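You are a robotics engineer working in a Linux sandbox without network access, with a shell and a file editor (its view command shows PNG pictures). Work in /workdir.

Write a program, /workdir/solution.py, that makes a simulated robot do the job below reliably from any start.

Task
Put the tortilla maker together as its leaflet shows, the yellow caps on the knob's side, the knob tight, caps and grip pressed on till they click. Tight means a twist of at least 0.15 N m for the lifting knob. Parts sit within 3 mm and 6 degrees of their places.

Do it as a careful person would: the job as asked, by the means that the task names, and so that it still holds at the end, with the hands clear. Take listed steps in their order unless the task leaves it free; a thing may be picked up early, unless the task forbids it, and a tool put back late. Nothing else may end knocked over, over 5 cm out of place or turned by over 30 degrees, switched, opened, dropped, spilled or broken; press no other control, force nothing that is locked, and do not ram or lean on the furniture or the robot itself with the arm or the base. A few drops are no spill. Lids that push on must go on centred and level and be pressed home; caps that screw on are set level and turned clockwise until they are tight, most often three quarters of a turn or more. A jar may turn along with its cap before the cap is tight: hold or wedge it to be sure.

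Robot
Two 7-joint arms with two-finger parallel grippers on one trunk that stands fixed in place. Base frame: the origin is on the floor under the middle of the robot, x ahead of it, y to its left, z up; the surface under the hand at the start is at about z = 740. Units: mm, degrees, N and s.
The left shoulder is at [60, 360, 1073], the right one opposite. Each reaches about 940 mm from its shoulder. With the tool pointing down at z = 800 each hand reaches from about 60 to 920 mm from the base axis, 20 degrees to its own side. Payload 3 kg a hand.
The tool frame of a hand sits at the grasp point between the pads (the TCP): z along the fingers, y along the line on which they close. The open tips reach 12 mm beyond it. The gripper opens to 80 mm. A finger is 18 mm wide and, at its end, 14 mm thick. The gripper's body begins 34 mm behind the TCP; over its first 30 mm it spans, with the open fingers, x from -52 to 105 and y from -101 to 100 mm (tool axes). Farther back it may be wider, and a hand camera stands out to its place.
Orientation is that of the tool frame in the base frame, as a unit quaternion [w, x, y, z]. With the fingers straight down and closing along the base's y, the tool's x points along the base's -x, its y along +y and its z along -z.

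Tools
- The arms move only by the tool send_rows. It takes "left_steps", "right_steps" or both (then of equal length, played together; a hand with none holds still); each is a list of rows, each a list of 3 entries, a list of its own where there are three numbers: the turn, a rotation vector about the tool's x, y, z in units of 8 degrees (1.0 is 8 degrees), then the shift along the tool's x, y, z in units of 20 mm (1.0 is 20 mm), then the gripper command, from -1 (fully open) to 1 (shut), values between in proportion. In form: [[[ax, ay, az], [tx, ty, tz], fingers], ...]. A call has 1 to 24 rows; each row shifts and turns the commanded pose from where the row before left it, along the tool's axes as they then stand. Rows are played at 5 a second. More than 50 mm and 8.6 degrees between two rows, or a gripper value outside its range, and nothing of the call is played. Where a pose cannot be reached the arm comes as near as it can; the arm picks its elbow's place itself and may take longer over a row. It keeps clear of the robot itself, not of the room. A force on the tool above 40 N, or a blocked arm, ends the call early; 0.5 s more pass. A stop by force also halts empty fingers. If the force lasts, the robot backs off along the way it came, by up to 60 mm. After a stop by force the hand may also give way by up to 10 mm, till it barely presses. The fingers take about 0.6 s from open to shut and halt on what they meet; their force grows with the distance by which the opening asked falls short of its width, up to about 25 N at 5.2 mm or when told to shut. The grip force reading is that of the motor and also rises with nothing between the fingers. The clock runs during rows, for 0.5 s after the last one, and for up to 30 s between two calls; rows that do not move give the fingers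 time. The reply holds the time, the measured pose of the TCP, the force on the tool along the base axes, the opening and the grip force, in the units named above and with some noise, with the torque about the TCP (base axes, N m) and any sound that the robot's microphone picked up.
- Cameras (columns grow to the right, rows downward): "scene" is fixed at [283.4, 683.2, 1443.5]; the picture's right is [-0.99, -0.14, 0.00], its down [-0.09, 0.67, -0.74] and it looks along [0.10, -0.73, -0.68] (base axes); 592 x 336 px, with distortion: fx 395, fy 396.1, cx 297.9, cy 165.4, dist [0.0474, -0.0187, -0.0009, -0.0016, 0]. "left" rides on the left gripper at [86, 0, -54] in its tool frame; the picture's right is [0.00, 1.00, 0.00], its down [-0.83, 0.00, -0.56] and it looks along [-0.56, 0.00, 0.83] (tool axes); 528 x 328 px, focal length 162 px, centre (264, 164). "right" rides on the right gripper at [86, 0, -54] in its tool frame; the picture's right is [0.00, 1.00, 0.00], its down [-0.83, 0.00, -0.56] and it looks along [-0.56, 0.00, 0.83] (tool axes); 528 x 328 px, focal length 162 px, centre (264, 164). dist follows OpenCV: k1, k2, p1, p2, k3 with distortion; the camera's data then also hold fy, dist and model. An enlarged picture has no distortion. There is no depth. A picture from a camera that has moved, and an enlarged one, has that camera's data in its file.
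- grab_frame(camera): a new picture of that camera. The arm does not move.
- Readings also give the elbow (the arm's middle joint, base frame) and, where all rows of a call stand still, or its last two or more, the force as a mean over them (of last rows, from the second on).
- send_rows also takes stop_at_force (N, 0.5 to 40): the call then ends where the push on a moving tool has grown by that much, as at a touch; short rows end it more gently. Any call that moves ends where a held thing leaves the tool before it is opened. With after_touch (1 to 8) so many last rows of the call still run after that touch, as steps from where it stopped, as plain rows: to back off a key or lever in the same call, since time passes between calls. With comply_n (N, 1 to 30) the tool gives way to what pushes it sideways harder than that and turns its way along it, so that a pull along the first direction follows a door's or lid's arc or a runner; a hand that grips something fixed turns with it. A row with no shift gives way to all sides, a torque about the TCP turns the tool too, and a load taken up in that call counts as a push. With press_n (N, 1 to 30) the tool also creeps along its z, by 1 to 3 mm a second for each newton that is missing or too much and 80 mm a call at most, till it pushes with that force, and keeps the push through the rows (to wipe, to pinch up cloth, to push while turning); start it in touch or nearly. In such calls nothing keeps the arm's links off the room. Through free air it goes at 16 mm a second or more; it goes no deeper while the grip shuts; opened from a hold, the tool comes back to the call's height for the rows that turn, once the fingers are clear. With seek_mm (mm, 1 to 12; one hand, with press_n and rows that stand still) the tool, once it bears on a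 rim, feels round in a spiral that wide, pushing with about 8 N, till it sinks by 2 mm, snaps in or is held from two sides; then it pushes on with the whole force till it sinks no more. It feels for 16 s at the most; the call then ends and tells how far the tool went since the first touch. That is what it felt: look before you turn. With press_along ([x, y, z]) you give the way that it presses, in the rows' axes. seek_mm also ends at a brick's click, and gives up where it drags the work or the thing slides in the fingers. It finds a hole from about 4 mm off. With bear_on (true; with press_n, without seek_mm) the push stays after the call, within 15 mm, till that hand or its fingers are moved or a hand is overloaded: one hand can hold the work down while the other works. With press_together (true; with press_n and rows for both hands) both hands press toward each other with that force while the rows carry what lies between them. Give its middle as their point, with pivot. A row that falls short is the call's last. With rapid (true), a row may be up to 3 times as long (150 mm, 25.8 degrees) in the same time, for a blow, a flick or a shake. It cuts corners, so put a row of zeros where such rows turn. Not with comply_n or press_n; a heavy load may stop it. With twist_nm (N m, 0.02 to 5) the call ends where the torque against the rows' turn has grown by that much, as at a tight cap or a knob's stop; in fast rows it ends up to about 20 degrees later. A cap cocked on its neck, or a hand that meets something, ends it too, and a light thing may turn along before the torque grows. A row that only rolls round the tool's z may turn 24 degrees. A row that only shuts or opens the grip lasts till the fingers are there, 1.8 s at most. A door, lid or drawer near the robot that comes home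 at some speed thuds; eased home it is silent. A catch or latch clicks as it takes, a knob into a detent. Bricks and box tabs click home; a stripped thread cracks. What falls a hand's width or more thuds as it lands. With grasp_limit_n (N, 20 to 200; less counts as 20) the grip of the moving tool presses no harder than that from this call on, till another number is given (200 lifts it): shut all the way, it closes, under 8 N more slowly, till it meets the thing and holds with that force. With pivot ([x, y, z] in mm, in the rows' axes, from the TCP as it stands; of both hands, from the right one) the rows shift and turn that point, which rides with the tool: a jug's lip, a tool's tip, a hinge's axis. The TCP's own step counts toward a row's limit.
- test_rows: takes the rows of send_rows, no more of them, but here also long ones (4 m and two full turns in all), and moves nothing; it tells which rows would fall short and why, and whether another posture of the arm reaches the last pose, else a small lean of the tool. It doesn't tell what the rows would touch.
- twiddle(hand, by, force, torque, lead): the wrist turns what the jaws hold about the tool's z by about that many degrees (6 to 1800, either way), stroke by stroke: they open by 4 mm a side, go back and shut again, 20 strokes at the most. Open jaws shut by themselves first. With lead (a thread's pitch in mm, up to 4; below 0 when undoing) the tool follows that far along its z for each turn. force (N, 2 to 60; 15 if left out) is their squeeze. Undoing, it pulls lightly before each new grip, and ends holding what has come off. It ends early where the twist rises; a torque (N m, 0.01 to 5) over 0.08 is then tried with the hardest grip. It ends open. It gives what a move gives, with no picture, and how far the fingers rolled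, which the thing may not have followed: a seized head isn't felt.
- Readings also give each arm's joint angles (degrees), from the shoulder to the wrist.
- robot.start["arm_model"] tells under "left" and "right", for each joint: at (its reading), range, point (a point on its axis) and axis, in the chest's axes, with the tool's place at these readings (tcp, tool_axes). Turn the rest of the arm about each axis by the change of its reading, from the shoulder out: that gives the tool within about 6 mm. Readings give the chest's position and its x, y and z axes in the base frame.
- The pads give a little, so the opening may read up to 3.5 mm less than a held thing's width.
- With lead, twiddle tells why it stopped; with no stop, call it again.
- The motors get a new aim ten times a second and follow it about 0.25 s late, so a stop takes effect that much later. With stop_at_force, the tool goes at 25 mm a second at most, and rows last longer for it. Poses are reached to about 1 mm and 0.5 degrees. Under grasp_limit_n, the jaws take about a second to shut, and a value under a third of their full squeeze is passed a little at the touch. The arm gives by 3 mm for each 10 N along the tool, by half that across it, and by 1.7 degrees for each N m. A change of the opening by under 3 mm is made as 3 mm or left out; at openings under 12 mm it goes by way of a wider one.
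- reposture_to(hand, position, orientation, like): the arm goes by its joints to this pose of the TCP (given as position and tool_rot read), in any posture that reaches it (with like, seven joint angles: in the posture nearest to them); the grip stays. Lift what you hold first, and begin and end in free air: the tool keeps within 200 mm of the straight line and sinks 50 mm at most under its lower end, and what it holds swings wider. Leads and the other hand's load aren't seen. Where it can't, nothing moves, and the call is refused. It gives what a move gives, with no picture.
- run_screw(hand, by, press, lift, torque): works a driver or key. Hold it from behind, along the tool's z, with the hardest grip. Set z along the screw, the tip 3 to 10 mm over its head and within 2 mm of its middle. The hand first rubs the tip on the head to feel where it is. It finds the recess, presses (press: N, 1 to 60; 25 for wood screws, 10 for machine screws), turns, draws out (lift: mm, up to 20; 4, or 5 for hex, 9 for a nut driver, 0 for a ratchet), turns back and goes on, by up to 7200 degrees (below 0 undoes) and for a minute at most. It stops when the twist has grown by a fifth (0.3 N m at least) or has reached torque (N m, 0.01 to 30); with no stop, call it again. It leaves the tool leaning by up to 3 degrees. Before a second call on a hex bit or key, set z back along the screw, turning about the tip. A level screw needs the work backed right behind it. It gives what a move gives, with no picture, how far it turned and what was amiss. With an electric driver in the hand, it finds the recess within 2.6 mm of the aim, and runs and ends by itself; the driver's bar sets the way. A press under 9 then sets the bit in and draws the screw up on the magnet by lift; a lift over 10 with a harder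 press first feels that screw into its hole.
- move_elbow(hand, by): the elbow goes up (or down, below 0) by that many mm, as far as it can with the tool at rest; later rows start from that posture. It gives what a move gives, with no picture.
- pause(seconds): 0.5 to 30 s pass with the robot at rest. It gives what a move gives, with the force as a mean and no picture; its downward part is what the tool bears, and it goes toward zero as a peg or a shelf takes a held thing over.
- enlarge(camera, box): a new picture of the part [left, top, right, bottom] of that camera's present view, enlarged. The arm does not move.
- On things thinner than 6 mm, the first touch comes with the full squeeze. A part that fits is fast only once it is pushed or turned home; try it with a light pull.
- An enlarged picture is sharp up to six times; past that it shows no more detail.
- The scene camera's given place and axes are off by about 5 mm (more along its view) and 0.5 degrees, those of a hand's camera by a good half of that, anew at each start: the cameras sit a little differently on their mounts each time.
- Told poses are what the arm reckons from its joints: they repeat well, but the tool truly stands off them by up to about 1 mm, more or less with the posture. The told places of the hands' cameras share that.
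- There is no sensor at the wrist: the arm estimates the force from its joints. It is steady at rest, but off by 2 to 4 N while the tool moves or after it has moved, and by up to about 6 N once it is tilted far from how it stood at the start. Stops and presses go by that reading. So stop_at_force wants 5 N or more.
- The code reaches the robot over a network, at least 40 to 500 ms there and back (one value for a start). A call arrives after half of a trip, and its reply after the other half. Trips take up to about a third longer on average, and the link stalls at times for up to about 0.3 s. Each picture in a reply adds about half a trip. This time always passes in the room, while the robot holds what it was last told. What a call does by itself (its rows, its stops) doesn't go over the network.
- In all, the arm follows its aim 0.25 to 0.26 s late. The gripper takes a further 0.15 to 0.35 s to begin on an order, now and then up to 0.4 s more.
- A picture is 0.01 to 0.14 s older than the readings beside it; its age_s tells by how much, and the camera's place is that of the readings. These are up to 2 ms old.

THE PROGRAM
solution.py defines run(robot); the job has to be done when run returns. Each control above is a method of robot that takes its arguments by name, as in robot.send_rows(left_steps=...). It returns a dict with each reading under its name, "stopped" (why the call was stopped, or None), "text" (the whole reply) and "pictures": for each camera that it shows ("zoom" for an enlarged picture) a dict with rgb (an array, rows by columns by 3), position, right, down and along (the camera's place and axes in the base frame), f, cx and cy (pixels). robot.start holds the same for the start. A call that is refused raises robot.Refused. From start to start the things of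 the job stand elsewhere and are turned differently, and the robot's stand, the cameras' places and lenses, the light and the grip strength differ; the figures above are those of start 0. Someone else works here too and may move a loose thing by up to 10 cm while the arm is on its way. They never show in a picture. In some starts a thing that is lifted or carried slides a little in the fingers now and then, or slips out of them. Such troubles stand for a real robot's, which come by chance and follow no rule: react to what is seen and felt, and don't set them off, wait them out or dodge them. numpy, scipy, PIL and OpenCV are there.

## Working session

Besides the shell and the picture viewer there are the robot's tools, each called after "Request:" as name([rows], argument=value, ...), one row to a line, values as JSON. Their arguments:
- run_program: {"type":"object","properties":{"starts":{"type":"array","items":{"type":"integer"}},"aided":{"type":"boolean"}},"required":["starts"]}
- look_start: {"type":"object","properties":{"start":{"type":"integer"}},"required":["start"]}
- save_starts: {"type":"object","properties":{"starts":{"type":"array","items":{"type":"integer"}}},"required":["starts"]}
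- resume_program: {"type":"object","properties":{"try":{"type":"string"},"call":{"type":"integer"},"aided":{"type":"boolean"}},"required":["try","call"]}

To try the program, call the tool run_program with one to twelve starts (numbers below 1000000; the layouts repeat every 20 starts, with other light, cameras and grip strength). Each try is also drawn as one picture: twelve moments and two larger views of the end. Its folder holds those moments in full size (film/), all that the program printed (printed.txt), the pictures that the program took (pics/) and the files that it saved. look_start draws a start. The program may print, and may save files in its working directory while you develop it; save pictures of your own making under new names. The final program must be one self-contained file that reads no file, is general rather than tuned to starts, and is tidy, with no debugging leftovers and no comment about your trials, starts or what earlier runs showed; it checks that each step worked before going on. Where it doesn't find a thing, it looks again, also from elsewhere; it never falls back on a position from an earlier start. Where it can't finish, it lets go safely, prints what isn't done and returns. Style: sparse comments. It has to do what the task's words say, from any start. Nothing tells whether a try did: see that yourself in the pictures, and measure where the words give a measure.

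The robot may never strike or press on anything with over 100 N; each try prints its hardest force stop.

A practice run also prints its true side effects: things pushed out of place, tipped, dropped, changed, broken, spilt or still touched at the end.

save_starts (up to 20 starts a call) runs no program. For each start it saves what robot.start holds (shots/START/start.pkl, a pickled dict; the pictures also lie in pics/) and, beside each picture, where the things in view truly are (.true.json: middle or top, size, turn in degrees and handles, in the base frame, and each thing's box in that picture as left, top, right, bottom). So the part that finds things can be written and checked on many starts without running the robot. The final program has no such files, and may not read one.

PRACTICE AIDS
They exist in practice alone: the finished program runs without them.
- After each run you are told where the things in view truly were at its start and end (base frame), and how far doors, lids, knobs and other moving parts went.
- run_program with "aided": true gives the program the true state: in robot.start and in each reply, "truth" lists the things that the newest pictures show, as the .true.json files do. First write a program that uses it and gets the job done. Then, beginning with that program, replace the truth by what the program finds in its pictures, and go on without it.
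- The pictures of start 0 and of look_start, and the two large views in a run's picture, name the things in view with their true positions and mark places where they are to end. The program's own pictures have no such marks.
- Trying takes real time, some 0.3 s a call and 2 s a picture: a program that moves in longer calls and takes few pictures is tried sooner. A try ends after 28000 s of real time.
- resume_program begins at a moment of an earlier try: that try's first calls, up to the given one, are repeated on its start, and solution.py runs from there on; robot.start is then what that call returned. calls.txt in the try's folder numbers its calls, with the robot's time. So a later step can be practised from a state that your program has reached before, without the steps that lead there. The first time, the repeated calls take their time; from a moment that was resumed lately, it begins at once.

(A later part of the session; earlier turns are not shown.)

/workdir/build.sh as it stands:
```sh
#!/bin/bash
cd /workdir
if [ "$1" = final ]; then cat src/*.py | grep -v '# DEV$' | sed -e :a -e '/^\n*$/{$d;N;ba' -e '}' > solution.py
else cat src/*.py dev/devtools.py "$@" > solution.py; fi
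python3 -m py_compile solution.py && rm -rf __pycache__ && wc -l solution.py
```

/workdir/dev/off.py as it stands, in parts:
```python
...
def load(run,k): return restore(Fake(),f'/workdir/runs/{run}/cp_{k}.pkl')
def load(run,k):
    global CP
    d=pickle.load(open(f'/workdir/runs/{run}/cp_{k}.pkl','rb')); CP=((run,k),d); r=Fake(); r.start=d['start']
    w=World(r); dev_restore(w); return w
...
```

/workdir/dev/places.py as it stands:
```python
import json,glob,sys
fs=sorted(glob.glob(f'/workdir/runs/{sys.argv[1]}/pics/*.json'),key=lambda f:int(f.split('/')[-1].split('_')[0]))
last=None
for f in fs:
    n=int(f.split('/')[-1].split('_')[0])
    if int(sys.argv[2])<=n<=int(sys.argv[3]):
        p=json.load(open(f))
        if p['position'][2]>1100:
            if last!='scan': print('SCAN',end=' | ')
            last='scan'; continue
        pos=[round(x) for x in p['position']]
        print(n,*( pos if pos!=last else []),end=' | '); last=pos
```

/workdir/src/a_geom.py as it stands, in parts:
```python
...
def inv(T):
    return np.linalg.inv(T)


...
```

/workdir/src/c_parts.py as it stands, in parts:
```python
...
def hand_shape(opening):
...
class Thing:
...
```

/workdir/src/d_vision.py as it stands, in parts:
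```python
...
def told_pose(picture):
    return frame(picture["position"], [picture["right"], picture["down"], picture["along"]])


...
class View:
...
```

```bash
cd /workdir && cat dev/pins.py; python3 dev/pins.py 044; python3 dev/pins.py 042; for r in runs/046* runs/047*; do echo -n "$r $(wc -l < $r/calls.txt); "; done
```

```text
import re,glob,sys,numpy as np
num=lambda s:[float(x) for x in re.findall(r'-?\d+\.?\d*(?:e-?\d+)?',s)]
out=[]
for d in sorted(sum((glob.glob(f'runs/{r}_*') for r in sys.argv[1:]),[])):
    cur=None; cp=None
    for l in open(d+'/log.txt'):
        if m:=re.search(r'CHECKPOINT (\d+)',l): cp=m.group(1)
        if m:=re.search(r'take pin (\w+) \[.*?\] [\d.]+ (\[.*\])',l):
            r=num(m.group(2)); cur=dict(run=d[5:8]+'_'+d[14:],cp=cp,arm=m.group(1)[0],pitch=round((180-abs(r[1]))*np.sign(r[1])),al=[],c=[],n=0,res='?'); out.append(cur)
        if cur and (m:=re.search(r'align pin daim \[.*?\] ([\d.]+)',l)): cur['al'].append(float(m.group(1)))
        if cur and (m:=re.search(r'feed (\S+) (\d+) head (\[.*?\])',l)):
            cur['n']+=1; h=num(m.group(3))
            if m.group(2)=='1' and h[0]>-200 and cur['last'][1]=='0': cur['c'].append(round(cur['last'][0]))
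            cur['last']=(h[0],m.group(2))
        if cur and 'check pin' in l: cur['res']='ok'
        if cur and 'FAILED' in l and cp in('9','13'): cur['res']=l.split("('")[1][4:24]; cur=None
        if cur and 'CHECKPOINT' in l: cur=None
from collections import defaultdict
g=defaultdict(list)
for c in out:
    if c['al'] and c['n']: g[c['cp'],c['pitch']].append(c)
for k in sorted(g):
    print(k,' '.join(f"{c['run'][2:]}{c['arm']}:{c['n']}{str(c['c']).replace(' ','') if c['c'] else ''}{'' if c['res']=='ok' else '!'}" for c in g[k]))
('13', -10) 4_138r:16
('13', 0) 4_127l:21[-69,-52] 4_128r:16 4_130l:20[-68] 4_132l:16 4_135l:18[-71] 4_136l:15 4_137l:17[-17]! 4_143l:16 4_144l:18[-17]
('13', 10) 4_129l:16
('9', 0) 4_127l:16 4_128r:21[-73] 4_130l:18 4_132l:17 4_135l:18 4_136l:15 4_137l:18[-19] 4_138r:17 4_143l:23[-19] 4_144l:16
('9', 10) 4_129l:16
('13', -10) 2_105r:18[-68]
('13', 0) 2_100l:16 2_102l:16 2_104l:41[-60]! 2_104l:45[-70,-58]! 2_104l:45[-69,-57]! 2_104l:22[-70,-51]! 2_111l:20[-46,-16] 2_113l:15 2_114l:15 2_119l:17[-48] 2_123l:43[-70,-58]! 2_123l:42[-70,-60]! 2_123l:43[-71,-59]! 2_123l:41[-59]! 2_123l:40[-61]! 2_123l:47[-71,-59]! 2_123l:41[-61]! 2_123l:43[-71,-59]! 2_126r:16
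('13', 10) 2_101l:22[-14] 2_109l:16
('9', 0) 2_100l:17 2_102l:15 2_104l:46[-74,-51]! 2_104l:20[-73,-5] 2_105r:16 2_111l:16 2_113l:17 2_114l:16 2_119l:16 2_123l:16 2_126r:20[-49]
('9', 10) 2_101l:16 2_109l:16
runs/046_start200 1042; runs/046_start201 943; runs/046_start202 915; runs/046_start203 1192; runs/046_start204 901; runs/046_start205 991; runs/046_start206 1366; runs/046_start207 996; runs/046_start208 923; runs/046_start209 901; runs/047_start210 1257; runs/047_start211 921; runs/047_start212 1115; runs/047_start213 867; runs/047_start214 837; runs/047_start215 1048; runs/047_start216 707; runs/047_start217 1189; runs/047_start218 1008; runs/047_start219 850; 
```

```bash
cd /workdir && ./build.sh dev/x_a.py && cat dev/x_a.py dev/x_b.py | head -30; cat src/e_find.py
```

```text
2387 solution.py
STOP=False
WANT=[]
_run=run
def run(robot):
    try: _run(robot)
    except Halt: pass
    except Exception as e:
        log(traceback.format_exc()); print('CRASH',repr(e)[:100])
TRIES=8

_cp=checkpoint
def checkpoint(world,name):
    _cp(world,name)
    if name==END: raise Halt()
WANT=eval(open('/workdir/dev/want.txt').read())
# ---------------------------------------------------------------- finding things

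def table_tint(views):
    """The table's colour: the warmer half of the brighter half of what lies on its plane."""
    spots = np.stack(np.meshgrid(span(180, 12) + 650, span(480, 12), TABLE), -1).reshape(-1, 3)
    samples = []
    for view in views:
        uv = view.project(spots)
        u, v = uv[view.inside(uv)].round().astype(int).T
        if len(u) > 50:
            samples.append(view.chroma[v, u][view.smooth[v, u, 1] >= np.median(view.smooth[v, u, 1])])
    samples = np.vstack(samples)
    tint = np.median(samples[samples[:, 1] > np.median(samples[:, 1])], 0)
    for _ in range(3):
        tint = samples[np.linalg.norm(samples - tint, axis=1) < 0.08].mean(0)
    return tint


COLOUR = {"base": "walnut", "plate": "walnut", "lever": "walnut", "tall post": "walnut", "short post": "walnut",
          "leaflet": "white", "liner": "white", "holder": "shade", "rest": "other", "grip": "red", "knob": "red",
          "cap": "yellow", "pin": "steel"}
UPRIGHT = np.eye(4)
POST_STANCES = [UPRIGHT, turn(Y, 90), turn(X, 90), turn(X, 180)]
STANCES = {"leaflet": [turn(Y, 30)], "lever": [UPRIGHT, turn(Y, 90)], "short post": POST_STANCES, "tall post": POST_STANCES,
           "cap": [UPRIGHT, turn(Y, 90), turn(Y, -90)], "grip": [UPRIGHT, turn(Y, -90)], "knob": [UPRIGHT, turn(Y, 74), turn(Y, 180)],
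           "pin": [turn(Y, 4.2)]}
LOOKALIKES = {"plate": [turn(Z, 180)], "liner": [turn(Z, a) for a in (90, 180, 270)],
              "lever": [shift(0, 7, 0) @ turn(Z, 180), shift(0, 31, 0) @ turn(Z, 180)],
              "short post": [shift(0, 0, 66) @ turn(X, 180)], "tall post": [shift(0, 0, 90) @ turn(X, 180)],
              "cap": [shift(17.4, 0, 0) @ turn(Z, 180)], "grip": [shift(57, 0, 0) @ turn(Z, 180)]}
SPURS = {"lever": (0, 137, 11), "plate": (0, 105, 32), "liner": (86, 0, 2)}  # what tells a part's ends apart
FIXTURES = ("base", "rest", "holder", "leaflet")
FREE = (6, 6, 6, 10, 10, 10)
REGION = np.array([(150, -660), (1100, 520)])
CELL = 4


def hull(views, colour, corner, size, known=(), cell=CELL, doubt=0.02):
    """For each cell of a grid (z, x, y), the share of the views in which it has the colour."""
    hits, votes = np.zeros((2, size[2], size[0], size[1]), np.float32)
    like = [t for t in known
            if colour in ("vivid", "other", COLOUR.get(t.kind)) or (colour, COLOUR.get(t.kind)) == ("steel", "white")]
    for view in views:
        mask = view.mask(colour)
        explained = view.cover([p for t in like for p in t.pieces], 2)
        screened = view.cover([p for t in known for p in t.pieces], 1)
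        weight = np.where(explained, 0.05, np.where(screened & ~mask, 0.3, 1.0)) * ~view.cover(view.hand.pieces[:7], 5)
        layers = np.dstack([weight * np.where(explained, 0.4, mask), weight]).astype(np.float32)
        lens = np.array([(view.f, 0, view.centre[0]), (0, view.f, view.centre[1]), (0, 0, 1)]) @ inv(view.pose)[:3]
        for k in range(size[2]):
            to_pixels = np.c_[cell * lens[:, 1], cell * lens[:, 0], lens @ (*corner[:2], corner[2] + cell * k, 1)]
            warped = cv2.warpPerspective(layers, to_pixels, (size[1], size[0]), flags=cv2.INTER_NEAREST | cv2.WARP_INVERSE_MAP)
            hits[k] += warped[..., 0]
            votes[k] += warped[..., 1]
    return hits / (votes + doubt)


def on_floor(shape, T):
    T = T @ shift(-shape.skin.mean(0))
    return raised(T, -apply(T, shape.skin)[:, 2].min())


@functools.cache
def probes(kind, stance):
    """A stance set on the floor, and points that should and should not have the thing's colour."""
    shape = SHAPES[kind]
    T = STANCES.get(kind, [UPRIGHT])[stance]
    if kind == "leaflet":
        foot = np.outer(span(205, 10), Y) + Z
        ends = np.array([(x, y, 1) for x in range(3, 20, 2) for y in (-200, 200)])
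        return raised(T, 5), np.vstack([foot + 6 * X, ends]), np.vstack([foot - 6 * X, ends * (1, 1.15, 1)])
    if kind == "rest":
        loads = [(-81, -43), (-81, -3), (52, -43), (52, -3), (-20, 39), (20, 39)]
        gaps = [(x, y) for x in (-81, -20, 52) for y in (-23, 16, -62)] + [(85, -43), (85, -3), (-60, 39), (60, 39)]
        return T, *(np.array([(x + d, y + e, 16) for x, y in spots for d in (-4, 4) for e in (-3, 3)]) for spots in (loads, gaps))
    T = on_floor(shape, T)
    if kind == "holder":
        holes = np.array([(x + dx, dy, 21) for x in (-72, -24, 24, 72) for dx in (-4, 4) for dy in (-7, 0, 7)])
        return T, holes, np.vstack([holes + 17 * X, holes - 17 * X])
    skin, solids = apply(T, shape.skin), shape.placed(T)
    points = np.random.default_rng(0).uniform(skin.min(0) - (9, 9, 0), skin.max(0) + 9, (40000, 3))
    gap, lateral = clearances(points, solids), clearances(points * (1, 1, 0), [p[np.abs(p[:, 2]) < 0.9] for p in solids])
    return T, points[gap < -0.7][:160], points[(gap > 4) & (gap < 9) & (lateral > -10)][:160]


def alike(kind, A, B, shift_limit, turn_limit):
    shape = SHAPES[kind]
    if np.linalg.norm(apply(A, shape.middle) - apply(B, shape.middle)) > shift_limit:
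        return False
    if kind in ROUND:
        return lean(A[:3, :3] @ ROUND[kind], B[:3, :3] @ ROUND[kind]) < turn_limit
    return min(angle(A @ twin, B) for twin in twins(kind)) < turn_limit


def guesses(grid, corner, kind, levels, count):
    """The poses at which the thing best fills the coloured cells."""
    large = SHAPES[kind].is_large
    pad = 60 if large else 20
    padded = np.pad(grid, ((0, 26), (pad, pad), (pad, pad)), "edge")
    strides = np.array(padded.strides)[[1, 2, 0]] // padded.itemsize
    yaws = span(40, 2) if kind == "leaflet" else range(0, 360, 4 if large else 15)
    found = []
    for stance, level in itertools.product(range(len(STANCES.get(kind, [UPRIGHT]))), levels):
        pose, inner, outer = probes(kind, stance)
        layer = grid[min(int((level + inner[:, 2].mean()) / CELL), len(grid) - 1)]
        cells = np.argwhere(cv2.dilate(layer, None, iterations=9 if kind in ("holder", "rest") else 1) > 0.55)
        cells = cells[(cells % 2 == 0).all(1)] if large else cells
        for yaw in yaws if len(cells) else ():
            spun = shift(CELL / 2, CELL / 2, level) @ turn(Z, yaw)
            filled, spilt = (padded.ravel()[((cells + pad) @ strides[:2])[:, None] + (apply(spun, p) // CELL).astype(int) @ strides]
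                             for p in (inner, outer))
            score = filled.mean(1) - 0.6 * spilt.mean(1)
            found += [(score[k], (*(corner[:2] + CELL * cells[k]), TABLE + level), yaw, pose) for k in np.argsort(-score)[:3]]
    best = []
    for score, place, yaw, pose in sorted(found, key=lambda f: -f[0]):
        if len(best) == count or score < 0.3 or best and score < best[0][0] - 0.15:
            break
        T = shift(place) @ turn(Z, yaw) @ pose
        if not any(alike(kind, T, U, 15, 25) for _, U in best):
            best.append((score, T))
    return best


def sharpest(views, thing, count=5):
    points = thing.points
    shares = [v.inside(v.project(points)).mean() for v in views]
    showing = [v for v, share in zip(views, shares) if share > 0.4 * max(shares)]
    return sorted(showing, key=lambda v: np.linalg.norm(v.pose[:3, 3] - thing.middle) / v.f)[:count]


def screens_for(thing, known):
    return [s for t in known if t is not thing and t.kind in SHAPES and t.clearance(thing.points, cap=90) < 90 for s in t.solids]


def grounded(thing):
    """The pose set exactly level on the table or on the rest; None where the thing doesn't lie so."""
    up = max(np.vstack([thing.pose[:3, :3].T, -thing.pose[:3, :3].T]), key=lambda axis: axis[2])
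    T = shift(thing.middle) @ turn(unit(np.cross(up, Z)), lean(up, Z)) @ shift(-thing.middle) @ thing.pose
    drop = min(apply(T, thing.shape.skin)[:, 2].min() - TABLE - np.array([-0.5, 5.5]), key=abs)
    return raised(T, -drop) if lean(up, Z) < 2.5 and abs(drop) < 2.5 else None


def credit(views, shape, T, score, known):
    """The score of a pose, less where little of the thing would show or where it would lie inside another."""
    body, screens = apply(T, shape.pieces[0]), [s for t in known for s in t.solids]
    room = min([t.clearance(body) for t in known if t.kind in SHAPES] + [apply(T, shape.skin)[:, 2].min() - TABLE])
    shown = sum(len(view.outline(shape, T, screens)[0]) for view in views) / len(shape.edges)
    return score * min(1, shown / 0.4) * (room > -6)


def settle(views, thing, known):
    """Takes a rough pose to the best one near it. Returns how well that is borne out."""
    views, screens, shape = sharpest(views, thing), screens_for(thing, known), thing.shape
    slide = span(15, 3) if shape.is_large else span(6, 2)
    moves = moves_about(shift(thing.middle), slide, slide, 0, 0, 0, span(2, 2) if shape.is_large else span(14, 7))
    T = moves[np.argmax(sweep(views, shape, thing.pose, moves, 1.5, screens))] @ thing.pose
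    results = [fit(views, shape, T, (6, 6, 0, 0, 0, 6), (4, 2, 1.2), screens)]
    if results[0][1] < 0.85 and thing.kind not in FIXTURES:
        T, score = fit(views, shape, T, FREE, (6, 4, 3, 2, 1.2), screens)
        results.append((T, score - 0.04))
    thing.pose, score = max([(T, credit(views, shape, T, score, known)) for T, score in results], key=lambda r: r[1])
    return score


def tip_up(views, thing, known):
    """Like settle, for a thing that leans on another."""
    views, screens, shape, points = sharpest(views, thing), screens_for(thing, known), thing.shape, thing.points[::3]
    tilts = span(28, 4) if shape.is_large else span(42, 7)
    moves = moves_about(shift(thing.middle), span(8, 4), span(8, 4), 0, tilts, tilts, 0)
    moves[:, 2, 3] = points[:, 2].min() - (moves[:, 2, :3] @ points.T).min(1)
    best = moves[np.argsort(-sweep(views, shape, thing.pose, moves, 2, screens))[:4]]
    results = [fit(views, shape, move @ thing.pose, FREE, (6, 4, 3, 2, 1.2), screens) for move in best]
    thing.pose, score = max([(T, credit(views, shape, T, score, known)) for T, score in results], key=lambda r: r[1])
    return score - 0.04


def search(views, kind, known, area, levels=(0,)):
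    """The likeliest thing of this kind in the area that is not yet known, and how sure that is."""
    corner = np.r_[area[0], TABLE + CELL / 2]
    height = max(levels) + (100 if kind in ("tall post", "short post", "grip") else 52)
    grid = hull(views, COLOUR[kind], corner, (np.r_[area[1] - area[0], height] // CELL).astype(int).tolist(), known)

    def lacks_spur(thing):
        cell = np.roll(apply(thing.pose, SPURS.get(kind, 0 * X)) - corner, 1) / CELL
        return kind in SPURS and grid[tuple(np.clip(cell.round().astype(int), 0, np.array(grid.shape) - 1))] < 0.35

    best, top, filled = None, 0.0, 0.0
    for filling, T in guesses(grid, corner, kind, levels, 12):
        thing = Thing(kind, T)
        score = settle(views, thing, known) - 0.2 * lacks_spur(thing)
        if score + filling > top + filled:
            best, top, filled = thing, score, filling
        if top > 0.88:
            break
    poses = [best.pose @ other for other in LOOKALIKES.get(kind, []) + [UPRIGHT]] if best else []
    for refine in (settle, tip_up):
        for thing in [Thing(kind, T) for T in poses if refine is settle or top < 0.72 and kind not in FIXTURES]:
            score = refine(views, thing, known) - 0.2 * lacks_spur(thing)
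            if score > top:
                best, top = thing, score
    return best, top


def table_area(views):
    size = (np.ptp(REGION, axis=0) // CELL).tolist()
    top = hull(views, "table", np.r_[REGION[0], TABLE], size + [1])[0] > 0.5
    top = cv2.morphologyEx(top.astype(np.uint8), cv2.MORPH_OPEN, np.ones((5, 5)))
    rows = top.mean(1) > 0.25
    return np.array([REGION[0] + CELL * np.array([rows.argmax(), (top[rows].mean(0) > 0.15).argmax()]), REGION[1]])


def clutter(views, known, area, cell=12):
    """Blocks around whatever else stands on the table."""
    corner = np.r_[area[0], TABLE + cell / 2]
    grid = hull(views, "vivid", corner, (np.ptp(area, axis=0) // cell).astype(int).tolist() + [12], known, cell, 1.0) > 0.72
    points = corner + cell * np.argwhere(grid & grid[:4].any(0))[:, [1, 2, 0]]
    points = points[clearances(points, [s for t in known for s in t.solids]) > 22]
    tiles = points[:, :2] // (4 * cell)
    groups = [points[(tiles == tile).all(1)] for tile in np.unique(tiles, axis=0)]
    shape = Shape()
    for group in (g for g in groups if len(g) > 3):
        shape.block((*(group.min(0)[:2] - cell / 2), TABLE), group.max(0) + cell / 2, 24)
    return [Thing("clutter", np.eye(4), shape)] if shape.solids else []
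```

Request:
run_program(starts=[210,216,217,219])

```text
start 210: the program ran to its end; ended at 1070 s after 953 calls; force stops 0; side effects: none; picture: runs/048_start210/film.png
truly, at the start (base frame, mm): tortilla maker base middle [530.0, -171.0, 752.0], turned -94.0 degrees; press liner middle [620.0, -393.0, 751.0], turned 101.0 degrees; short press post middle [323.0, 11.0, 773.0], turned 37.0 degrees; short press post middle [322.0, 80.0, 773.0], turned 176.0 degrees; tall press post middle [328.0, -145.0, 785.0], turned -91.0 degrees; tall press post middle [347.0, -98.0, 785.0], turned -8.0 degrees; pressing plate middle [571.0, 45.0, 762.0], turned -81.0 degrees; press lever middle [574.0, 209.0, 751.0], turned -87.0 degrees; hinge pin middle [407.0, -352.0, 755.0], turned -1.0 degrees; hinge pin middle [447.0, -353.0, 755.0], turned -1.0 degrees; lifting knob middle [410.0, -549.0, 754.0], turned 168.0 degrees; pin cap middle [403.0, -443.0, 755.0], turned -2.0 degrees; pin cap middle [443.0, -444.0, 755.0], turned -2.0 degrees; lever grip middle [487.0, -393.0, 759.0], turned -2.0 degrees; pin rest middle [448.0, -392.0, 747.0], turned -92.0 degrees; tortilla maker leaflet middle [840.0, -32.0, 873.0], turned -86.0 degrees
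truly, at the end (base frame, mm): tortilla maker base middle [529.0, -171.0, 752.0], turned -94.0 degrees; press liner middle [528.0, -185.0, 771.0], turned -93.0 degrees; short press post middle [630.0, -204.0, 781.0], turned -94.0 degrees; short press post middle [633.0, -152.0, 781.0], turned 86.0 degrees; tall press post middle [429.0, -138.0, 793.0], turned -94.0 degrees; tall press post middle [425.0, -190.0, 793.0], turned 86.0 degrees; pressing plate middle [545.0, -172.0, 786.0], turned -94.0 degrees; press lever middle [547.0, -173.0, 820.0], turned -94.0 degrees; hinge pin middle [632.0, -175.0, 796.0], turned -4.0 degrees; hinge pin middle [428.0, -161.0, 820.0], turned -4.0 degrees; lifting knob middle [475.0, -222.0, 798.0], turned -94.0 degrees; pin cap middle [424.0, -211.0, 820.0], turned 97.0 degrees; pin cap middle [629.0, -224.0, 796.0], turned -4.0 degrees; lever grip middle [686.0, -182.0, 820.0], turned 86.0 degrees; red tape gun middle [505.0, 417.0, 769.0], turned 5.0 degrees
truly, parts that move: brown carton right bottom flap turns from 90 (shut) to 0 (open) degrees: -0 at the start, -0 to -0 on the way, -0 at the end; brown carton right wall turns from 90 (shut) to 0 (open) degrees: 2 at the start, 2 to 2 on the way, 2 at the end
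Setback with the lever's pin: the pin does not lie as it did.
658 the pin does not lie as it did

start 216: the program ran to its end; ended at 1293 s after 973 calls; force stops 0; side effects: none; picture: runs/048_start216/film.png
truly, at the start (base frame, mm): tortilla maker base middle [670.0, -78.0, 752.0], turned -90.0 degrees; press liner middle [734.0, -386.0, 751.0], turned -175.0 degrees; short press post middle [612.0, 79.0, 750.0], turned 17.0 degrees; short press post middle [475.0, 46.0, 773.0], turned 124.0 degrees; tall press post middle [491.0, 163.0, 785.0], turned 133.0 degrees; tall press post middle [510.0, -47.0, 785.0], turned 100.0 degrees; pressing plate middle [754.0, 118.0, 762.0], turned -89.0 degrees; press lever middle [768.0, 304.0, 751.0], turned -115.0 degrees; hinge pin middle [517.0, -249.0, 755.0], turned 4.0 degrees; hinge pin middle [557.0, -247.0, 755.0], turned 4.0 degrees; lifting knob middle [475.0, -481.0, 754.0], turned 32.0 degrees; pin cap middle [522.0, -340.0, 755.0], turned 4.0 degrees; pin cap middle [562.0, -337.0, 755.0], turned 4.0 degrees; lever grip middle [601.0, -283.0, 759.0], turned 4.0 degrees; pin rest middle [562.0, -285.0, 747.0], turned -86.0 degrees; post holder middle [552.0, 134.0, 750.0], turned -88.0 degrees
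truly, at the end (base frame, mm): tortilla maker base middle [636.0, -79.0, 752.0], turned -91.0 degrees; press liner middle [637.0, -92.0, 771.0], turned -91.0 degrees; short press post middle [738.0, -107.0, 781.0], turned -91.0 degrees; short press post middle [739.0, -55.0, 781.0], turned 89.0 degrees; tall press post middle [532.0, -104.0, 793.0], turned 89.0 degrees; tall press post middle [534.0, -51.0, 793.0], turned 89.0 degrees; pressing plate middle [652.0, -79.0, 786.0], turned -91.0 degrees; press lever middle [652.0, -79.0, 820.0], turned -91.0 degrees; hinge pin middle [739.0, -78.0, 796.0], turned 179.0 degrees; hinge pin middle [533.0, -75.0, 820.0], turned 179.0 degrees; lifting knob middle [585.0, -133.0, 798.0], turned 140.0 degrees; pin cap middle [532.0, -123.0, 820.0], turned -1.0 degrees; pin cap middle [738.0, -127.0, 796.0], turned -1.0 degrees; lever grip middle [791.0, -82.0, 820.0], turned 89.0 degrees

start 217: the program ran to its end; ended at 1208 s after 1010 calls; force stops 0; side effects: none; picture: runs/048_start217/film.png
truly, at the start (base frame, mm): tortilla maker base middle [396.0, -76.0, 752.0], turned -95.0 degrees; press liner middle [537.0, -383.0, 751.0], turned -105.0 degrees; short press post middle [579.0, -72.0, 773.0], turned -95.0 degrees; short press post middle [205.0, 260.0, 773.0], turned -98.0 degrees; tall press post middle [217.0, 41.0, 785.0], turned -59.0 degrees; tall press post middle [601.0, 356.0, 785.0], turned -47.0 degrees; pressing plate middle [497.0, 154.0, 762.0], turned -98.0 degrees; press lever middle [331.0, 324.0, 751.0], turned -89.0 degrees; hinge pin middle [293.0, -265.0, 755.0], turned -6.0 degrees; hinge pin middle [333.0, -270.0, 755.0], turned -6.0 degrees; lifting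 knob middle [230.0, -164.0, 754.0], turned 155.0 degrees; pin cap middle [281.0, -355.0, 755.0], turned -7.0 degrees; pin cap middle [321.0, -360.0, 755.0], turned -7.0 degrees; lever grip middle [369.0, -313.0, 759.0], turned -7.0 degrees; tortilla maker leaflet middle [743.0, -33.0, 873.0], turned -89.0 degrees; post holder middle [280.0, 147.0, 750.0], turned -90.0 degrees
truly, at the end (base frame, mm): tortilla maker base middle [396.0, -77.0, 752.0], turned -94.0 degrees; press liner middle [396.0, -91.0, 771.0], turned -94.0 degrees; short press post middle [501.0, -58.0, 781.0], turned 87.0 degrees; short press post middle [497.0, -109.0, 781.0], turned -94.0 degrees; tall press post middle [296.0, -44.0, 793.0], turned 86.0 degrees; tall press post middle [292.0, -96.0, 793.0], turned 86.0 degrees; pressing plate middle [412.0, -79.0, 786.0], turned -94.0 degrees; press lever middle [412.0, -78.0, 820.0], turned -93.0 degrees; hinge pin middle [294.0, -68.0, 820.0], turned -4.0 degrees; hinge pin middle [499.0, -80.0, 796.0], turned -4.0 degrees; lifting knob middle [343.0, -129.0, 798.0], turned -13.0 degrees; pin cap middle [496.0, -129.0, 796.0], turned -4.0 degrees; pin cap middle [291.0, -116.0, 820.0], turned 176.0 degrees; lever grip middle [552.0, -86.0, 820.0], turned 87.0 degrees
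Setback with the second short post: the fingers missed the short post.
191 the fingers missed the short post

start 219: the program ran to its end; ended at 1046 s after 976 calls; force stops 0; side effects: none; picture: runs/048_start219/film.png
truly, at the start (base frame, mm): tortilla maker base middle [469.0, -113.0, 752.0], turned -92.0 degrees; press liner middle [649.0, -465.0, 751.0], turned -51.0 degrees; short press post middle [283.0, -45.0, 773.0], turned 99.0 degrees; short press post middle [516.0, 309.0, 773.0], turned -111.0 degrees; tall press post middle [297.0, -90.0, 785.0], turned -144.0 degrees; tall press post middle [502.0, 356.0, 785.0], turned 180.0 degrees; pressing plate middle [527.0, 113.0, 762.0], turned -82.0 degrees; press lever middle [508.0, 240.0, 751.0], turned -89.0 degrees; hinge pin middle [304.0, -316.0, 755.0], turned 3.0 degrees; hinge pin middle [344.0, -315.0, 755.0], turned 3.0 degrees; lifting knob middle [380.0, -533.0, 754.0], turned -107.0 degrees; pin cap middle [306.0, -407.0, 755.0], turned 2.0 degrees; pin cap middle [346.0, -405.0, 755.0], turned 2.0 degrees; lever grip middle [387.0, -351.0, 759.0], turned 2.0 degrees; post holder middle [330.0, 97.0, 750.0], turned -90.0 degrees; tortilla maker leaflet middle [768.0, -36.0, 873.0], turned -91.0 degrees
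truly, at the end (base frame, mm): tortilla maker base middle [469.0, -115.0, 752.0], turned -93.0 degrees; press liner middle [468.0, -130.0, 771.0], turned -93.0 degrees; short press post middle [570.0, -147.0, 781.0], turned 87.0 degrees; short press post middle [573.0, -95.0, 781.0], turned -93.0 degrees; tall press post middle [367.0, -84.0, 793.0], turned 87.0 degrees; tall press post middle [365.0, -136.0, 793.0], turned -93.0 degrees; pressing plate middle [484.0, -117.0, 786.0], turned -94.0 degrees; press lever middle [485.0, -117.0, 820.0], turned -94.0 degrees; hinge pin middle [572.0, -119.0, 797.0], turned -4.0 degrees; hinge pin middle [367.0, -107.0, 820.0], turned -3.0 degrees; lifting knob middle [415.0, -168.0, 798.0], turned -7.0 degrees; pin cap middle [364.0, -156.0, 820.0], turned 177.0 degrees; pin cap middle [569.0, -167.0, 797.0], turned -4.0 degrees; lever grip middle [624.0, -126.0, 820.0], turned 86.0 degrees; red tape gun middle [456.0, 467.0, 769.0], turned 5.0 degrees
Setback with the liner: the liner does not lie as it did.
106 the liner does not lie as it did
```

```bash
cd /workdir && python3 dev/pins.py 048; for s in 210 216 217 219; do echo == $s; grep -E "true_up|CHECKPOINT (9|11|13|17)" runs/048_start$s/log.txt | cut -c1-150; done; grep -E "true_up lever" -h runs/044*/log.txt | tail -30 | cut -c1-120
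```

```text
('13', 0) 8_216l:16 8_217l:20[-14] 8_219l:18[-48]
('13', 10) 8_210r:16
('9', 0) 8_210l:17 8_216l:17 8_217l:16 8_219l:30[-74,-50]
== 210
[287 320s r473] CHECKPOINT 9
[291 326s r479] true_up plate 0.94 [ 0.47 -1.2  -0.  ] [ 0.29 -1.26 -0.  ]
[307 344s r502] true_up plate 0.94 [-0.19  0.27  0.  ] [-0.72  0.08 -0.  ]
[554 620s r938] CHECKPOINT 11
[559 627s r945] true_up plate 0.83 [ 2.15 -0.71  0.  ] [-1.3 -1.9  0. ]
[576 650s r973] true_up plate 0.96 [-0.01  0.22  0.  ] [-0.59  0.01  0.  ]
[608 684s r1011] CHECKPOINT 13
[612 689s r1017] true_up lever 0.84 [ 0.67 -1.14  0.  ] [ 2.24 -1.15  0.  ]
[628 709s r1042] true_up lever 0.95 [ 0.81 -0.43  0.  ] [ 0.25 -0.43  0.  ]
[715 806s r1137] true_up lever 0.93 [ 0.91 -0.47  0.  ] [ 0.06 -0.47  0.  ]
[929 1039s r1617] CHECKPOINT 17
[933 1044s r1624] true_up lever 0.96 [1.57 0.51 0.  ] [0.91 0.51 0.  ]
[950 1065s r1662] true_up lever 0.89 [0.05 0.04 0.  ] [0.1  0.04 0.  ]
== 216
[352 477s r634] CHECKPOINT 9
[356 486s r643] true_up plate 0.88 [ 0.21 -1.88 -0.  ] [ 0.12 -1.91  0.  ]
[372 515s r674] true_up plate 0.93 [-0.12  0.61 -0.  ] [-0.14  0.6   0.  ]
[388 543s r704] true_up plate 0.88 [ 0.27 -0.47 -0.  ] [ 0.07 -0.54  0.  ]
[635 854s r1147] CHECKPOINT 11
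[639 860s r1153] true_up plate 0.91 [ 1.93 -0.66  0.  ] [-0.62 -1.55  0.  ]
[656 885s r1184] true_up plate 0.90 [-0.36  0.38  0.  ] [-1.15  0.11  0.  ]
[688 922s r1221] CHECKPOINT 13
[692 928s r1227] true_up lever 0.95 [-0.22  1.19  0.  ] [-0.56  1.19  0.  ]
[708 946s r1249] true_up lever 0.91 [ 0.65 -0.18  0.  ] [ 0.51 -0.18  0.  ]
[925 1232s r1735] CHECKPOINT 17
[929 1238s r1742] true_up lever 0.96 [-0.44  0.7   0.  ] [-0.77  0.7   0.  ]
[942 1255s r1761] true_up lever 0.95 [-0.08  1.06  0.  ] [0.4  1.06 0.  ]
[954 1269s r1779] true_up lever 0.94 [-0.61  0.5   0.  ] [0.36 0.5  0.  ]
[970 1287s r1809] true_up lever 0.95 [-0.06  0.15  0.  ] [-0.22  0.15  0.  ]
== 217
[380 413s r603] CHECKPOINT 9
[384 418s r609] true_up plate 0.95 [-0.42 -0.95  0.  ] [-0.64 -1.03 -0.  ]
[400 437s r632] true_up plate 0.93 [ 0.01 -0.58 -0.  ] [-0.26 -0.67 -0.  ]
[416 455s r656] true_up plate 0.96 [-0.53  0.33  0.  ] [-0.28  0.42 -0.  ]
[639 707s r1060] CHECKPOINT 11
[643 716s r1068] true_up plate 0.96 [1.83 0.07 0.  ] [-1.51 -1.08  0.  ]
[660 738s r1093] true_up plate 0.93 [0.11 0.07 0.  ] [0.96 0.37 0.  ]
[693 775s r1133] CHECKPOINT 13
[697 782s r1140] true_up lever 0.87 [-0.33  0.01  0.  ] [0.59 0.01 0.  ]
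[971 1160s r1751] CHECKPOINT 17
[975 1167s r1760] true_up lever 0.93 [-0.17  0.89  0.  ] [1.86 0.88 0.  ]
[992 1186s r1792] true_up lever 0.96 [-0.64  1.05  0.  ] [-2.25  1.05  0.  ]
[1007 1202s r1820] true_up lever 0.95 [0.61 0.31 0.  ] [-0.73  0.3   0.  ]
== 219
[378 404s r560] CHECKPOINT 9
[382 409s r567] true_up plate 0.95 [-0.55 -0.79  0.  ] [-0.22 -0.67 -0.  ]
[398 427s r589] true_up plate 0.97 [-0.41  0.37  0.  ] [0.2  0.59 0.  ]
[672 703s r1034] CHECKPOINT 11
[676 708s r1039] true_up plate 0.86 [ 1.95 -0.06  0.  ] [-0.67 -0.97  0.  ]
[708 744s r1076] CHECKPOINT 13
[712 749s r1083] true_up lever 0.93 [ 0.   -0.31  0.  ] [ 0.82 -0.31  0.  ]
[910 971s r1453] CHECKPOINT 17
[914 976s r1461] true_up lever 0.97 [1.27 0.55 0.  ] [0.47 0.55 0.  ]
[928 992s r1480] true_up lever 0.95 [0.29 0.69 0.  ] [0.72 0.69 0.  ]
[941 1007s r1499] true_up lever 0.96 [-0.19  0.9   0.  ] [1.35 0.9  0.  ]
[957 1024s r1525] true_up lever 0.95 [-0.78  0.51  0.  ] [1.09 0.5  0.  ]
[973 1041s r1552] true_up lever 0.95 [-0.71  0.16  0.  ] [1.01 0.16 0.  ]
[908 1308s r2157] true_up lever 0.99 [-0.24  0.3   0.  ] [0.99 0.3  0.  ]
[632 976s r1553] true_up lever 0.91 [0.85 1.75 0.  ] [-1.21  1.74  0.  ]
[646 995s r1575] true_up lever 0.89 [0.39 0.25 0.  ] [-0.19  0.25  0.  ]
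[864 1329s r2156] true_up lever 0.99 [1.4  0.82 0.  ] [2.29 0.82 0.  ]
[881 1352s r2183] true_up lever 0.94 [-1.08  0.06  0.  ] [0.09 0.06 0.  ]
[713 894s r1534] true_up lever 0.98 [-0.33  0.93  0.  ] [1.91 0.92 0.  ]
[726 912s r1553] true_up lever 0.95 [-0.3  -0.39  0.  ] [-1.24 -0.39  0.  ]
[742 930s r1577] true_up lever 0.96 [-0.14 -0.57  0.  ] [ 1.35 -0.57  0.  ]
[758 949s r1603] true_up lever 0.95 [ 0.43 -0.38  0.  ] [ 0.3  -0.38  0.  ]
[827 1024s r1679] true_up lever 0.95 [ 0.47 -0.39  0.  ] [ 0.24 -0.39  0.  ]
[1141 1470s r2394] true_up lever 0.94 [1.31 0.99 0.  ] [1.76 0.99 0.  ]
[1158 1491s r2423] true_up lever 0.96 [-0.14  1.05  0.  ] [-1.77  1.05  0.  ]
[1172 1508s r2444] true_up lever 0.97 [-0.78 -0.02  0.  ] [ 0.07 -0.02  0.  ]
[672 1081s r1681] true_up lever 0.90 [-0.49  0.43  0.  ] [-0.69  0.43  0.  ]
[1022 1685s r2502] true_up lever 0.96 [1.08 0.66 0.  ] [1.3  0.66 0.  ]
[1036 1707s r2530] true_up lever 0.93 [-0.68  0.73  0.  ] [-0.01  0.73  0.  ]
[1049 1727s r2555] true_up lever 0.88 [-0.56  1.12  0.  ] [0.78 1.12 0.  ]
[1062 1747s r2581] true_up lever 0.96 [ 0.07 -0.02  0.  ] [ 0.16 -0.02  0.  ]
[713 989s r1610] true_up lever 0.95 [ 0.   -3.06  0.  ] [ 0.45 -3.06  0.  ]
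[729 1011s r1639] true_up lever 0.91 [0.58 0.54 0.  ] [-2.37  0.53  0.  ]
[741 1026s r1655] true_up lever 0.91 [ 0.86 -0.22  0.  ] [-0.46 -0.22  0.  ]
[958 1329s r2187] true_up lever 0.86 [-0.2   0.57  0.  ] [2.68 0.55 0.  ]
[975 1352s r2213] true_up lever 0.92 [-0.03 -0.18  0.  ] [ 0.13 -0.18  0.  ]
[581 724s r1332] true_up lever 0.93 [-0.49 -1.78  0.  ] [ 0.12 -1.78  0.  ]
[597 743s r1357] true_up lever 0.95 [0.14 0.13 0.  ] [1.49 0.13 0.  ]
[613 762s r1382] true_up lever 0.95 [0.02 1.06 0.  ] [0.49 1.06 0.  ]
[627 778s r1400] true_up lever 0.91 [-0.73  0.92  0.  ] [0.67 0.91 0.  ]
[643 797s r1424] true_up lever 0.89 [-0.67 -0.9   0.  ] [-0.79 -0.9   0.  ]
[849 1054s r1906] true_up lever 0.99 [-0.36  0.68  0.  ] [2.31 0.66 0.  ]
[863 1071s r1926] true_up lever 0.96 [-0.35 -0.06  0.  ] [ 0.26 -0.06  0.  ]
```

```bash
cd /workdir && python3 dev/places.py 047_start219 780 900; echo; python3 dev/places.py 047_start217 1120 1200; echo; cat runs/047_start216/printed.txt | head -3; python3 dev/places.py 047_start216 100 300
```

```text
791 566 -266 893 | 794 310 -520 833 | 795 | 801 310 -512 814 | 808 366 -295 849 | 809 | 810 | 813 366 -287 848 | 814 | 815 | 831 372 -273 897 | 835 386 -267 871 | 836 | 843 384 -268 851 | 852 584 -116 882 | 853 | 854 | 857 576 -115 882 | 858 | 859 | 878 542 -115 935 | 882 383 -113 963 | 883 | 896 386 -114 963 | 897 | 
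1121 409 -370 865 | 1122 | 1128 408 -370 845 | 1133 447 157 836 | 1142 569 124 859 | 1143 | 1149 568 125 839 | 1159 291 -236 878 | 1160 | 1161 | 1164 292 -228 879 | 1165 | 1166 | 1182 298 -204 927 | 1186 359 -399 872 | 1187 | 1193 359 -400 851 | 
Setback with the second short post: the short post slipped out of the fingers.
Setback with the second short post: the short post is nowhere to be seen.
Setback with the second short post: the short post is nowhere to be seen.
100 630 -75 1039 | 103 632 -76 1038 | 107 632 -79 1039 | 110 630 -79 1038 | 117 660 -478 861 | 118 | 125 659 -478 842 | 130 754 -173 857 | 131 | 134 754 -172 840 | 135 | 149 754 -172 881 | 150 | 156 522 -26 901 | 157 | 163 521 -26 881 | 168 771 -138 895 | 169 | 170 771 -139 895 | 173 770 -138 879 | 174 | 175 | 183 770 -138 906 | 184 | 190 549 30 863 | 191 | 198 549 29 843 | 202 459 294 839 | 211 623 388 860 | 212 | 218 622 388 840 | 221 624 389 836 | 230 652 405 806 | 231 | 238 640 399 790 | 243 489 15 926 | 255 523 -66 901 | 256 | 263 522 -65 881 | SCAN | 
```

```bash
cd /workdir && cat >> dev/off.py <<'E'
def raw_view(run,n,w,side,gap=26):
    import json
    a=w.arms[side]; f=f'/workdir/runs/{run}/pics/{n:03d}_zoom'; p=json.load(open(f+'.json')); p['rgb']=cv2.imread(f+'.png')[:,:,::-1].copy()
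    tool=told_pose(p)@inv(a.told_mount); v=View(p,tool@a.mount,Thing('hand',tool,hand_shape(round(gap)))); v.tint=a.tint; return v
def raw_scan(run,first,w):
    ns=sorted(int(f.split('/')[-1].split('_')[0]) for f in glob.glob(f'/workdir/runs/{run}/pics/*_zoom.png')); ns=[n for n in ns if n>=first][:32]
    return [raw_view(run,n,w,'left' if k<16 else 'right') for k,n in enumerate(ns)]
E
cat dev/topview.py | head -30; grep -n "def draw" -A12 dev/devtools.py; cat src/d_vision.py
```

```text
def topview(w,name='view/out.png',extra=(),k=1.0):
    im=np.full((int(1000*k),int(1300*k),3),255,np.uint8)
    px=lambda p:np.c_[(600-p[:,1])*k,(1150-p[:,0])*k].round().astype(np.int32)
    (x0,y0),(x1,y1)=w.area
    cv2.polylines(im,[px(np.array([(x0,y0),(x1,y0),(x1,y1),(x0,y1)]))],True,(0,0,0))
    for t in list(w.things)+list(extra):
        if t.kind=='wall': continue
        col=(0,0,255) if t in extra else (0,160,0) if t.seated else (160,160,160) if t.kind=='clutter' else (200,0,0)
        for p in t.pieces: cv2.polylines(im,[cv2.convexHull(px(p))],True,col)
        if t.kind!='clutter': cv2.putText(im,t.kind,tuple(int(a) for a in px(t.middle[None])[0]),0,.4,(0,0,0))
    cv2.imwrite(name,im)
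24:def draw(v,items,screens=(),k=1):
25-    im=cv2.resize(v.rgb[:,:,::-1],None,fx=k,fy=k).copy()
26-    for shape,T in items:
27-        t=v.trace(shape,T,0.9,screens)
28-        if not t: continue
29-        uv=(v.project(apply(T,t['points']))+0.5)*k-0.5
30-        ok=(np.abs(t['offset'])<np.maximum(0.6/t['size'],1))&(t['sure']>0.3)
31-        for p,o in zip(uv,ok): cv2.circle(im,tuple(int(round(a*16)) for a in p),16,(0,255,0) if o else (255,0,255),-1,cv2.LINE_AA,4)
32-    return im[::-1,::-1].copy()
33-def pack(views):
34-    return [dict(png=cv2.imencode('.png',v.rgb)[1],f=v.f,c=v.centre+.5,pose=v.pose,tool=v.hand.pose,gap=round(2*abs(v.hand.shape.pieces[0][:,1]).min()),tint=v.tint) for v in views]
35-def pack_things(things):
36-    return [(t.kind,t.pose,t.seated,None if t.shape is SHAPES.get(t.kind) else t.shape.__dict__) for t in things]
# ---------------------------------------------------------------- pictures and edge fits

def told_pose(picture):
    return frame(picture["position"], [picture["right"], picture["down"], picture["along"]])


def contrast(slope, dark_side):
    light = slope.mean(-1)
    strength = np.sqrt(light ** 2 + 2 * ((slope - light[..., None]) ** 2).sum(-1))
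    return np.where(dark_side * light < 0, 0.25 * strength, strength)


class View:
    def __init__(self, picture, pose, hand=None):
        self.pose = pose
        self.hand = hand
        self.screens = hand.solids[:7] if hand else []
        self.tint = None  # the table's colour to this camera
        self.f = picture["f"]
        self.centre = np.array([picture["cx"], picture["cy"]]) - 0.5
        self.rgb = np.asarray(picture["rgb"])
        self.smooth = cv2.GaussianBlur(self.rgb.astype(np.float32), (0, 0), 0.7)

    def project(self, points):
        p = apply(inv(self.pose), points)
        return p[..., :2] / np.maximum(p[..., 2:], 1) * self.f + self.centre

    def inside(self, uv, margin=2):
        return ((uv >= margin) & (uv <= np.array(self.rgb.shape[1::-1]) - 1 - margin)).all(-1)

    def cover(self, pieces, margin):
        """The pixels on which these convex sets of points fall."""
        mask = np.zeros(self.rgb.shape[:2], np.uint8)
        for points in pieces:
            points = points[apply(inv(self.pose), points)[:, 2] > 8]
            if len(points):
                cv2.fillConvexPoly(mask, cv2.convexHull(self.project(points).round().astype(np.int32)), 1)
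        return cv2.dilate(mask, None, iterations=margin) > 0

    def chroma(self):
        return -np.diff(np.log(self.smooth + 3), axis=2)

    def mask(self, colour):
        warmth, yellowness = np.moveaxis(self.chroma - self.tint, 2, 0)
        redness, light = warmth - 0.52 * yellowness, self.smooth[..., 1]
        grey = (warmth + yellowness < -0.22) & (np.abs(redness) < 0.12)
        if colour == "shade":
            reach = int(self.f / 30) * 2 + 1
            surroundings = cv2.morphologyEx(light, cv2.MORPH_CLOSE, np.ones((reach, reach)))
            return (light < 0.75 * surroundings) & ~grey & (np.abs(redness + 0.03) < 0.1)
        table = (np.abs(redness) < 0.07) & (np.abs(warmth + yellowness) < 0.17)
        return {"table": table, "other": ~table | (light < 60),
                "walnut": (redness > 0.07) & (redness < 0.3), "red": redness > 0.35, "yellow": redness < -0.13,
                "white": grey & (light > 85), "steel": grey | (light < 60) & (warmth < 0.08),
                "vivid": np.abs(redness) > 0.09}[colour]

    def outline(self, shape, T, screens=()):
        """Rows and body-frame points of the shape's edges that show in this picture."""
        eye = self.pose[:3, 3]
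        rows, points = shape.seen_from(apply(inv(T), eye))
        world = apply(T, points)
        keep = self.inside(self.project(world), 4)
        keep[keep] = ~hidden(world[keep], eye, self.screens + list(screens))
        return rows[keep], points[keep]

    def trace(self, shape, T, reach, screens=()):
        """Finds, across each visible edge and up to reach mm from it, the nearest strong step."""
        rows, points = self.outline(shape, T, screens)
        if not len(rows):
            return None
        edges = shape.edges[rows]
        world = apply(T, points)
        uv = self.project(world)
        run = self.project(apply(T, points + 0.1 * edges[:, 3:6])) - uv
        normal = unit(run)[:, ::-1] * (-1, 1)
        size = apply(inv(self.pose), world)[:, 2] / self.f
        width = np.maximum(reach / size, 1.5)
        pitch = max(0.5, np.median(width) / 24)
        steps = np.arange(-int(width.max() / pitch) - 4, int(width.max() / pitch) + 5) * pitch
        spread = np.linspace(-10, 10, 5) * np.clip(size, 0.6, 2)[:, None]
        grid = uv[:, None, None] + spread[:, :, None, None] * run[:, None, None] + steps[:, None] * normal[:, None, None]
        strips = cv2.remap(self.smooth, grid.reshape(len(rows), -1, 2).astype(np.float32), None, cv2.INTER_LINEAR,
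                           borderMode=cv2.BORDER_REPLICATE).reshape(len(rows), 5, -1, 3).mean(1)
        strips /= strips.mean(1, keepdims=True) + 25
        k = max(1, round(1 / pitch))
        slope, steps = strips[:, 2 * k:] - strips[:, :-2 * k], steps[k:-k]
        strength = contrast(slope, edges[:, 13:14])
        left, mid, right = strength[:, :-2], strength[:, 1:-1], strength[:, 2:]
        worth = np.sqrt(mid) * (mid >= left) * (mid > right) * np.exp(-(steps[1:-1] / width[:, None]) ** 2)
        pick = np.arange(len(rows)), worth.argmax(1)
        left, mid, right = left[pick], mid[pick], right[pick]
        offset = steps[1:-1][pick[1]] + pitch * np.clip((right - left) / (4 * mid - 2 * left - 2 * right + 1e-9), -1, 1)
        sure = np.clip((mid - 0.025) / 0.075, 0, 1) * (worth.max(1) > 0.03)
        return {"view": self, "rows": rows, "points": points, "normal": normal, "size": size, "sure": sure,
                "weight": edges[:, 14], "found": uv + offset[:, None] * normal, "offset": offset, "width": width}


def sweep(views, shape, T, moves, blur, screens=()):
    """How well the edges of the shape at T fall on the pictures' edges after each of the moves."""
    total, count = np.zeros(len(moves)), 1e-9
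    for view in views:
        rows, points = view.outline(shape, T, screens)
        if len(rows) < 6:
            continue
        thin = slice(None, None, len(rows) // 150 + 1)
        edges, world = shape.edges[rows][thin], apply(T, points[thin])
        sigma = blur * view.f / np.linalg.norm(world.mean(0) - view.pose[:3, 3])
        image = cv2.GaussianBlur(np.log(view.smooth + 25), (0, 0), max(sigma, 0.5))
        ends = np.stack([world, world + edges[:, 3:6] @ T[:3, :3].T])
        uv, ahead = view.project(np.einsum("mij,knj->kmni", moves[:, :3, :3], ends) + moves[:, None, :3, 3])
        across = unit(ahead - uv)[..., ::-1] * (-1, 1) * max(sigma, 1)
        a, b = (cv2.remap(image, (uv + s * across).astype(np.float32), None, cv2.INTER_LINEAR,
                          borderMode=cv2.BORDER_REPLICATE) for s in (1, -1))
        strength = contrast(a - b, edges[:, 13]) * view.inside(uv)
        total += strength / (strength + 0.15) @ edges[:, 14]
        count += edges[:, 14].sum()
    return total / count


def moves_about(axes, *ranges):
    """All combinations of shifts along and turns about the axes."""
    v = np.stack(np.meshgrid(*ranges), -1).reshape(-1, 6)
    moves = np.tile(np.eye(4), (len(v), 1, 1))
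    moves[:, :3, :3], moves[:, :3, 3] = Rotation.from_rotvec(v[:, 3:], degrees=True).as_matrix(), v[:, :3]
    return axes @ moves @ inv(axes)


def span(limit, step):
    return np.arange(-limit, limit + step / 2, step)


def misses(traces, T):
    """Distances, in pixels, from the shape's edges to the steps that were found."""
    return np.concatenate([np.sum((t["view"].project(apply(T, t["points"])) - t["found"]) * t["normal"], 1)
                           for t in traces])


def gather(traces, key):
    return np.concatenate([t[key] for t in traces])


def robust_step(residual, x, sigma, traces, rounds=4):
    """Gauss-Newton step with outliers faded out and a prior of spread sigma about zero."""
    r0 = residual(x)
    free = np.flatnonzero(sigma)
    J = np.stack([(residual(x + 1e-3 * np.eye(len(x))[k]) - r0) / 1e-3 for k in free], 1)
    trust = gather(traces, "sure") * gather(traces, "weight")
    width = gather(traces, "width")
    prior = np.diag(1 / sigma[free] ** 2)
    dx = np.zeros(len(free))
    for scale in np.linspace(0.7, 0.3, rounds):
        w = trust / (1 + ((r0 + J @ dx) / (scale * width)) ** 2) ** 2 / np.maximum(1, width / 3) ** 2
        dx = -np.linalg.solve(J.T @ (J * w[:, None]) + prior, J.T @ (w * r0) + prior @ x[free])
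    x = x.copy()
    x[free] += dx
    return x


def trace_all(views, shape, T, reach, screens=()):
    return [t for t in (v.trace(shape, T, reach, screens) for v in views) if t]


def support(views, shape, T, screens=(), tolerance=0.6):
    """The share of the shape's visible edges that the pictures bear out."""
    traces = trace_all(views, shape, T, 1.5 * tolerance, screens)
    if not traces or len(gather(traces, "rows")) < 8:
        return 0.0
    close = np.abs(gather(traces, "offset")) < np.maximum(tolerance / gather(traces, "size"), 1.0)
    return float(np.average(close * gather(traces, "sure"), weights=gather(traces, "weight")))


def fit(views, shape, T, sigma, reaches=(4, 2, 1, 0.5), screens=(), axes=None):
    """Moves the shape onto its edges. sigma is its freedom along and about the axes (default: the base's)."""
    axes = shift(apply(T, shape.skin.mean(0))) if axes is None else axes
    rest = inv(axes) @ T
    x = np.zeros(6)
    for reach in reaches:
        traces = trace_all(views, shape, axes @ motion(x) @ rest, reach, screens)
        if traces:
            x = robust_step(lambda v: misses(traces, axes @ motion(v) @ rest), x, np.array(sigma, float), traces)
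    T = axes @ motion(x) @ rest
    return T, support(views, shape, T, screens, max(0.6, 0.6 * reaches[-1]))
```

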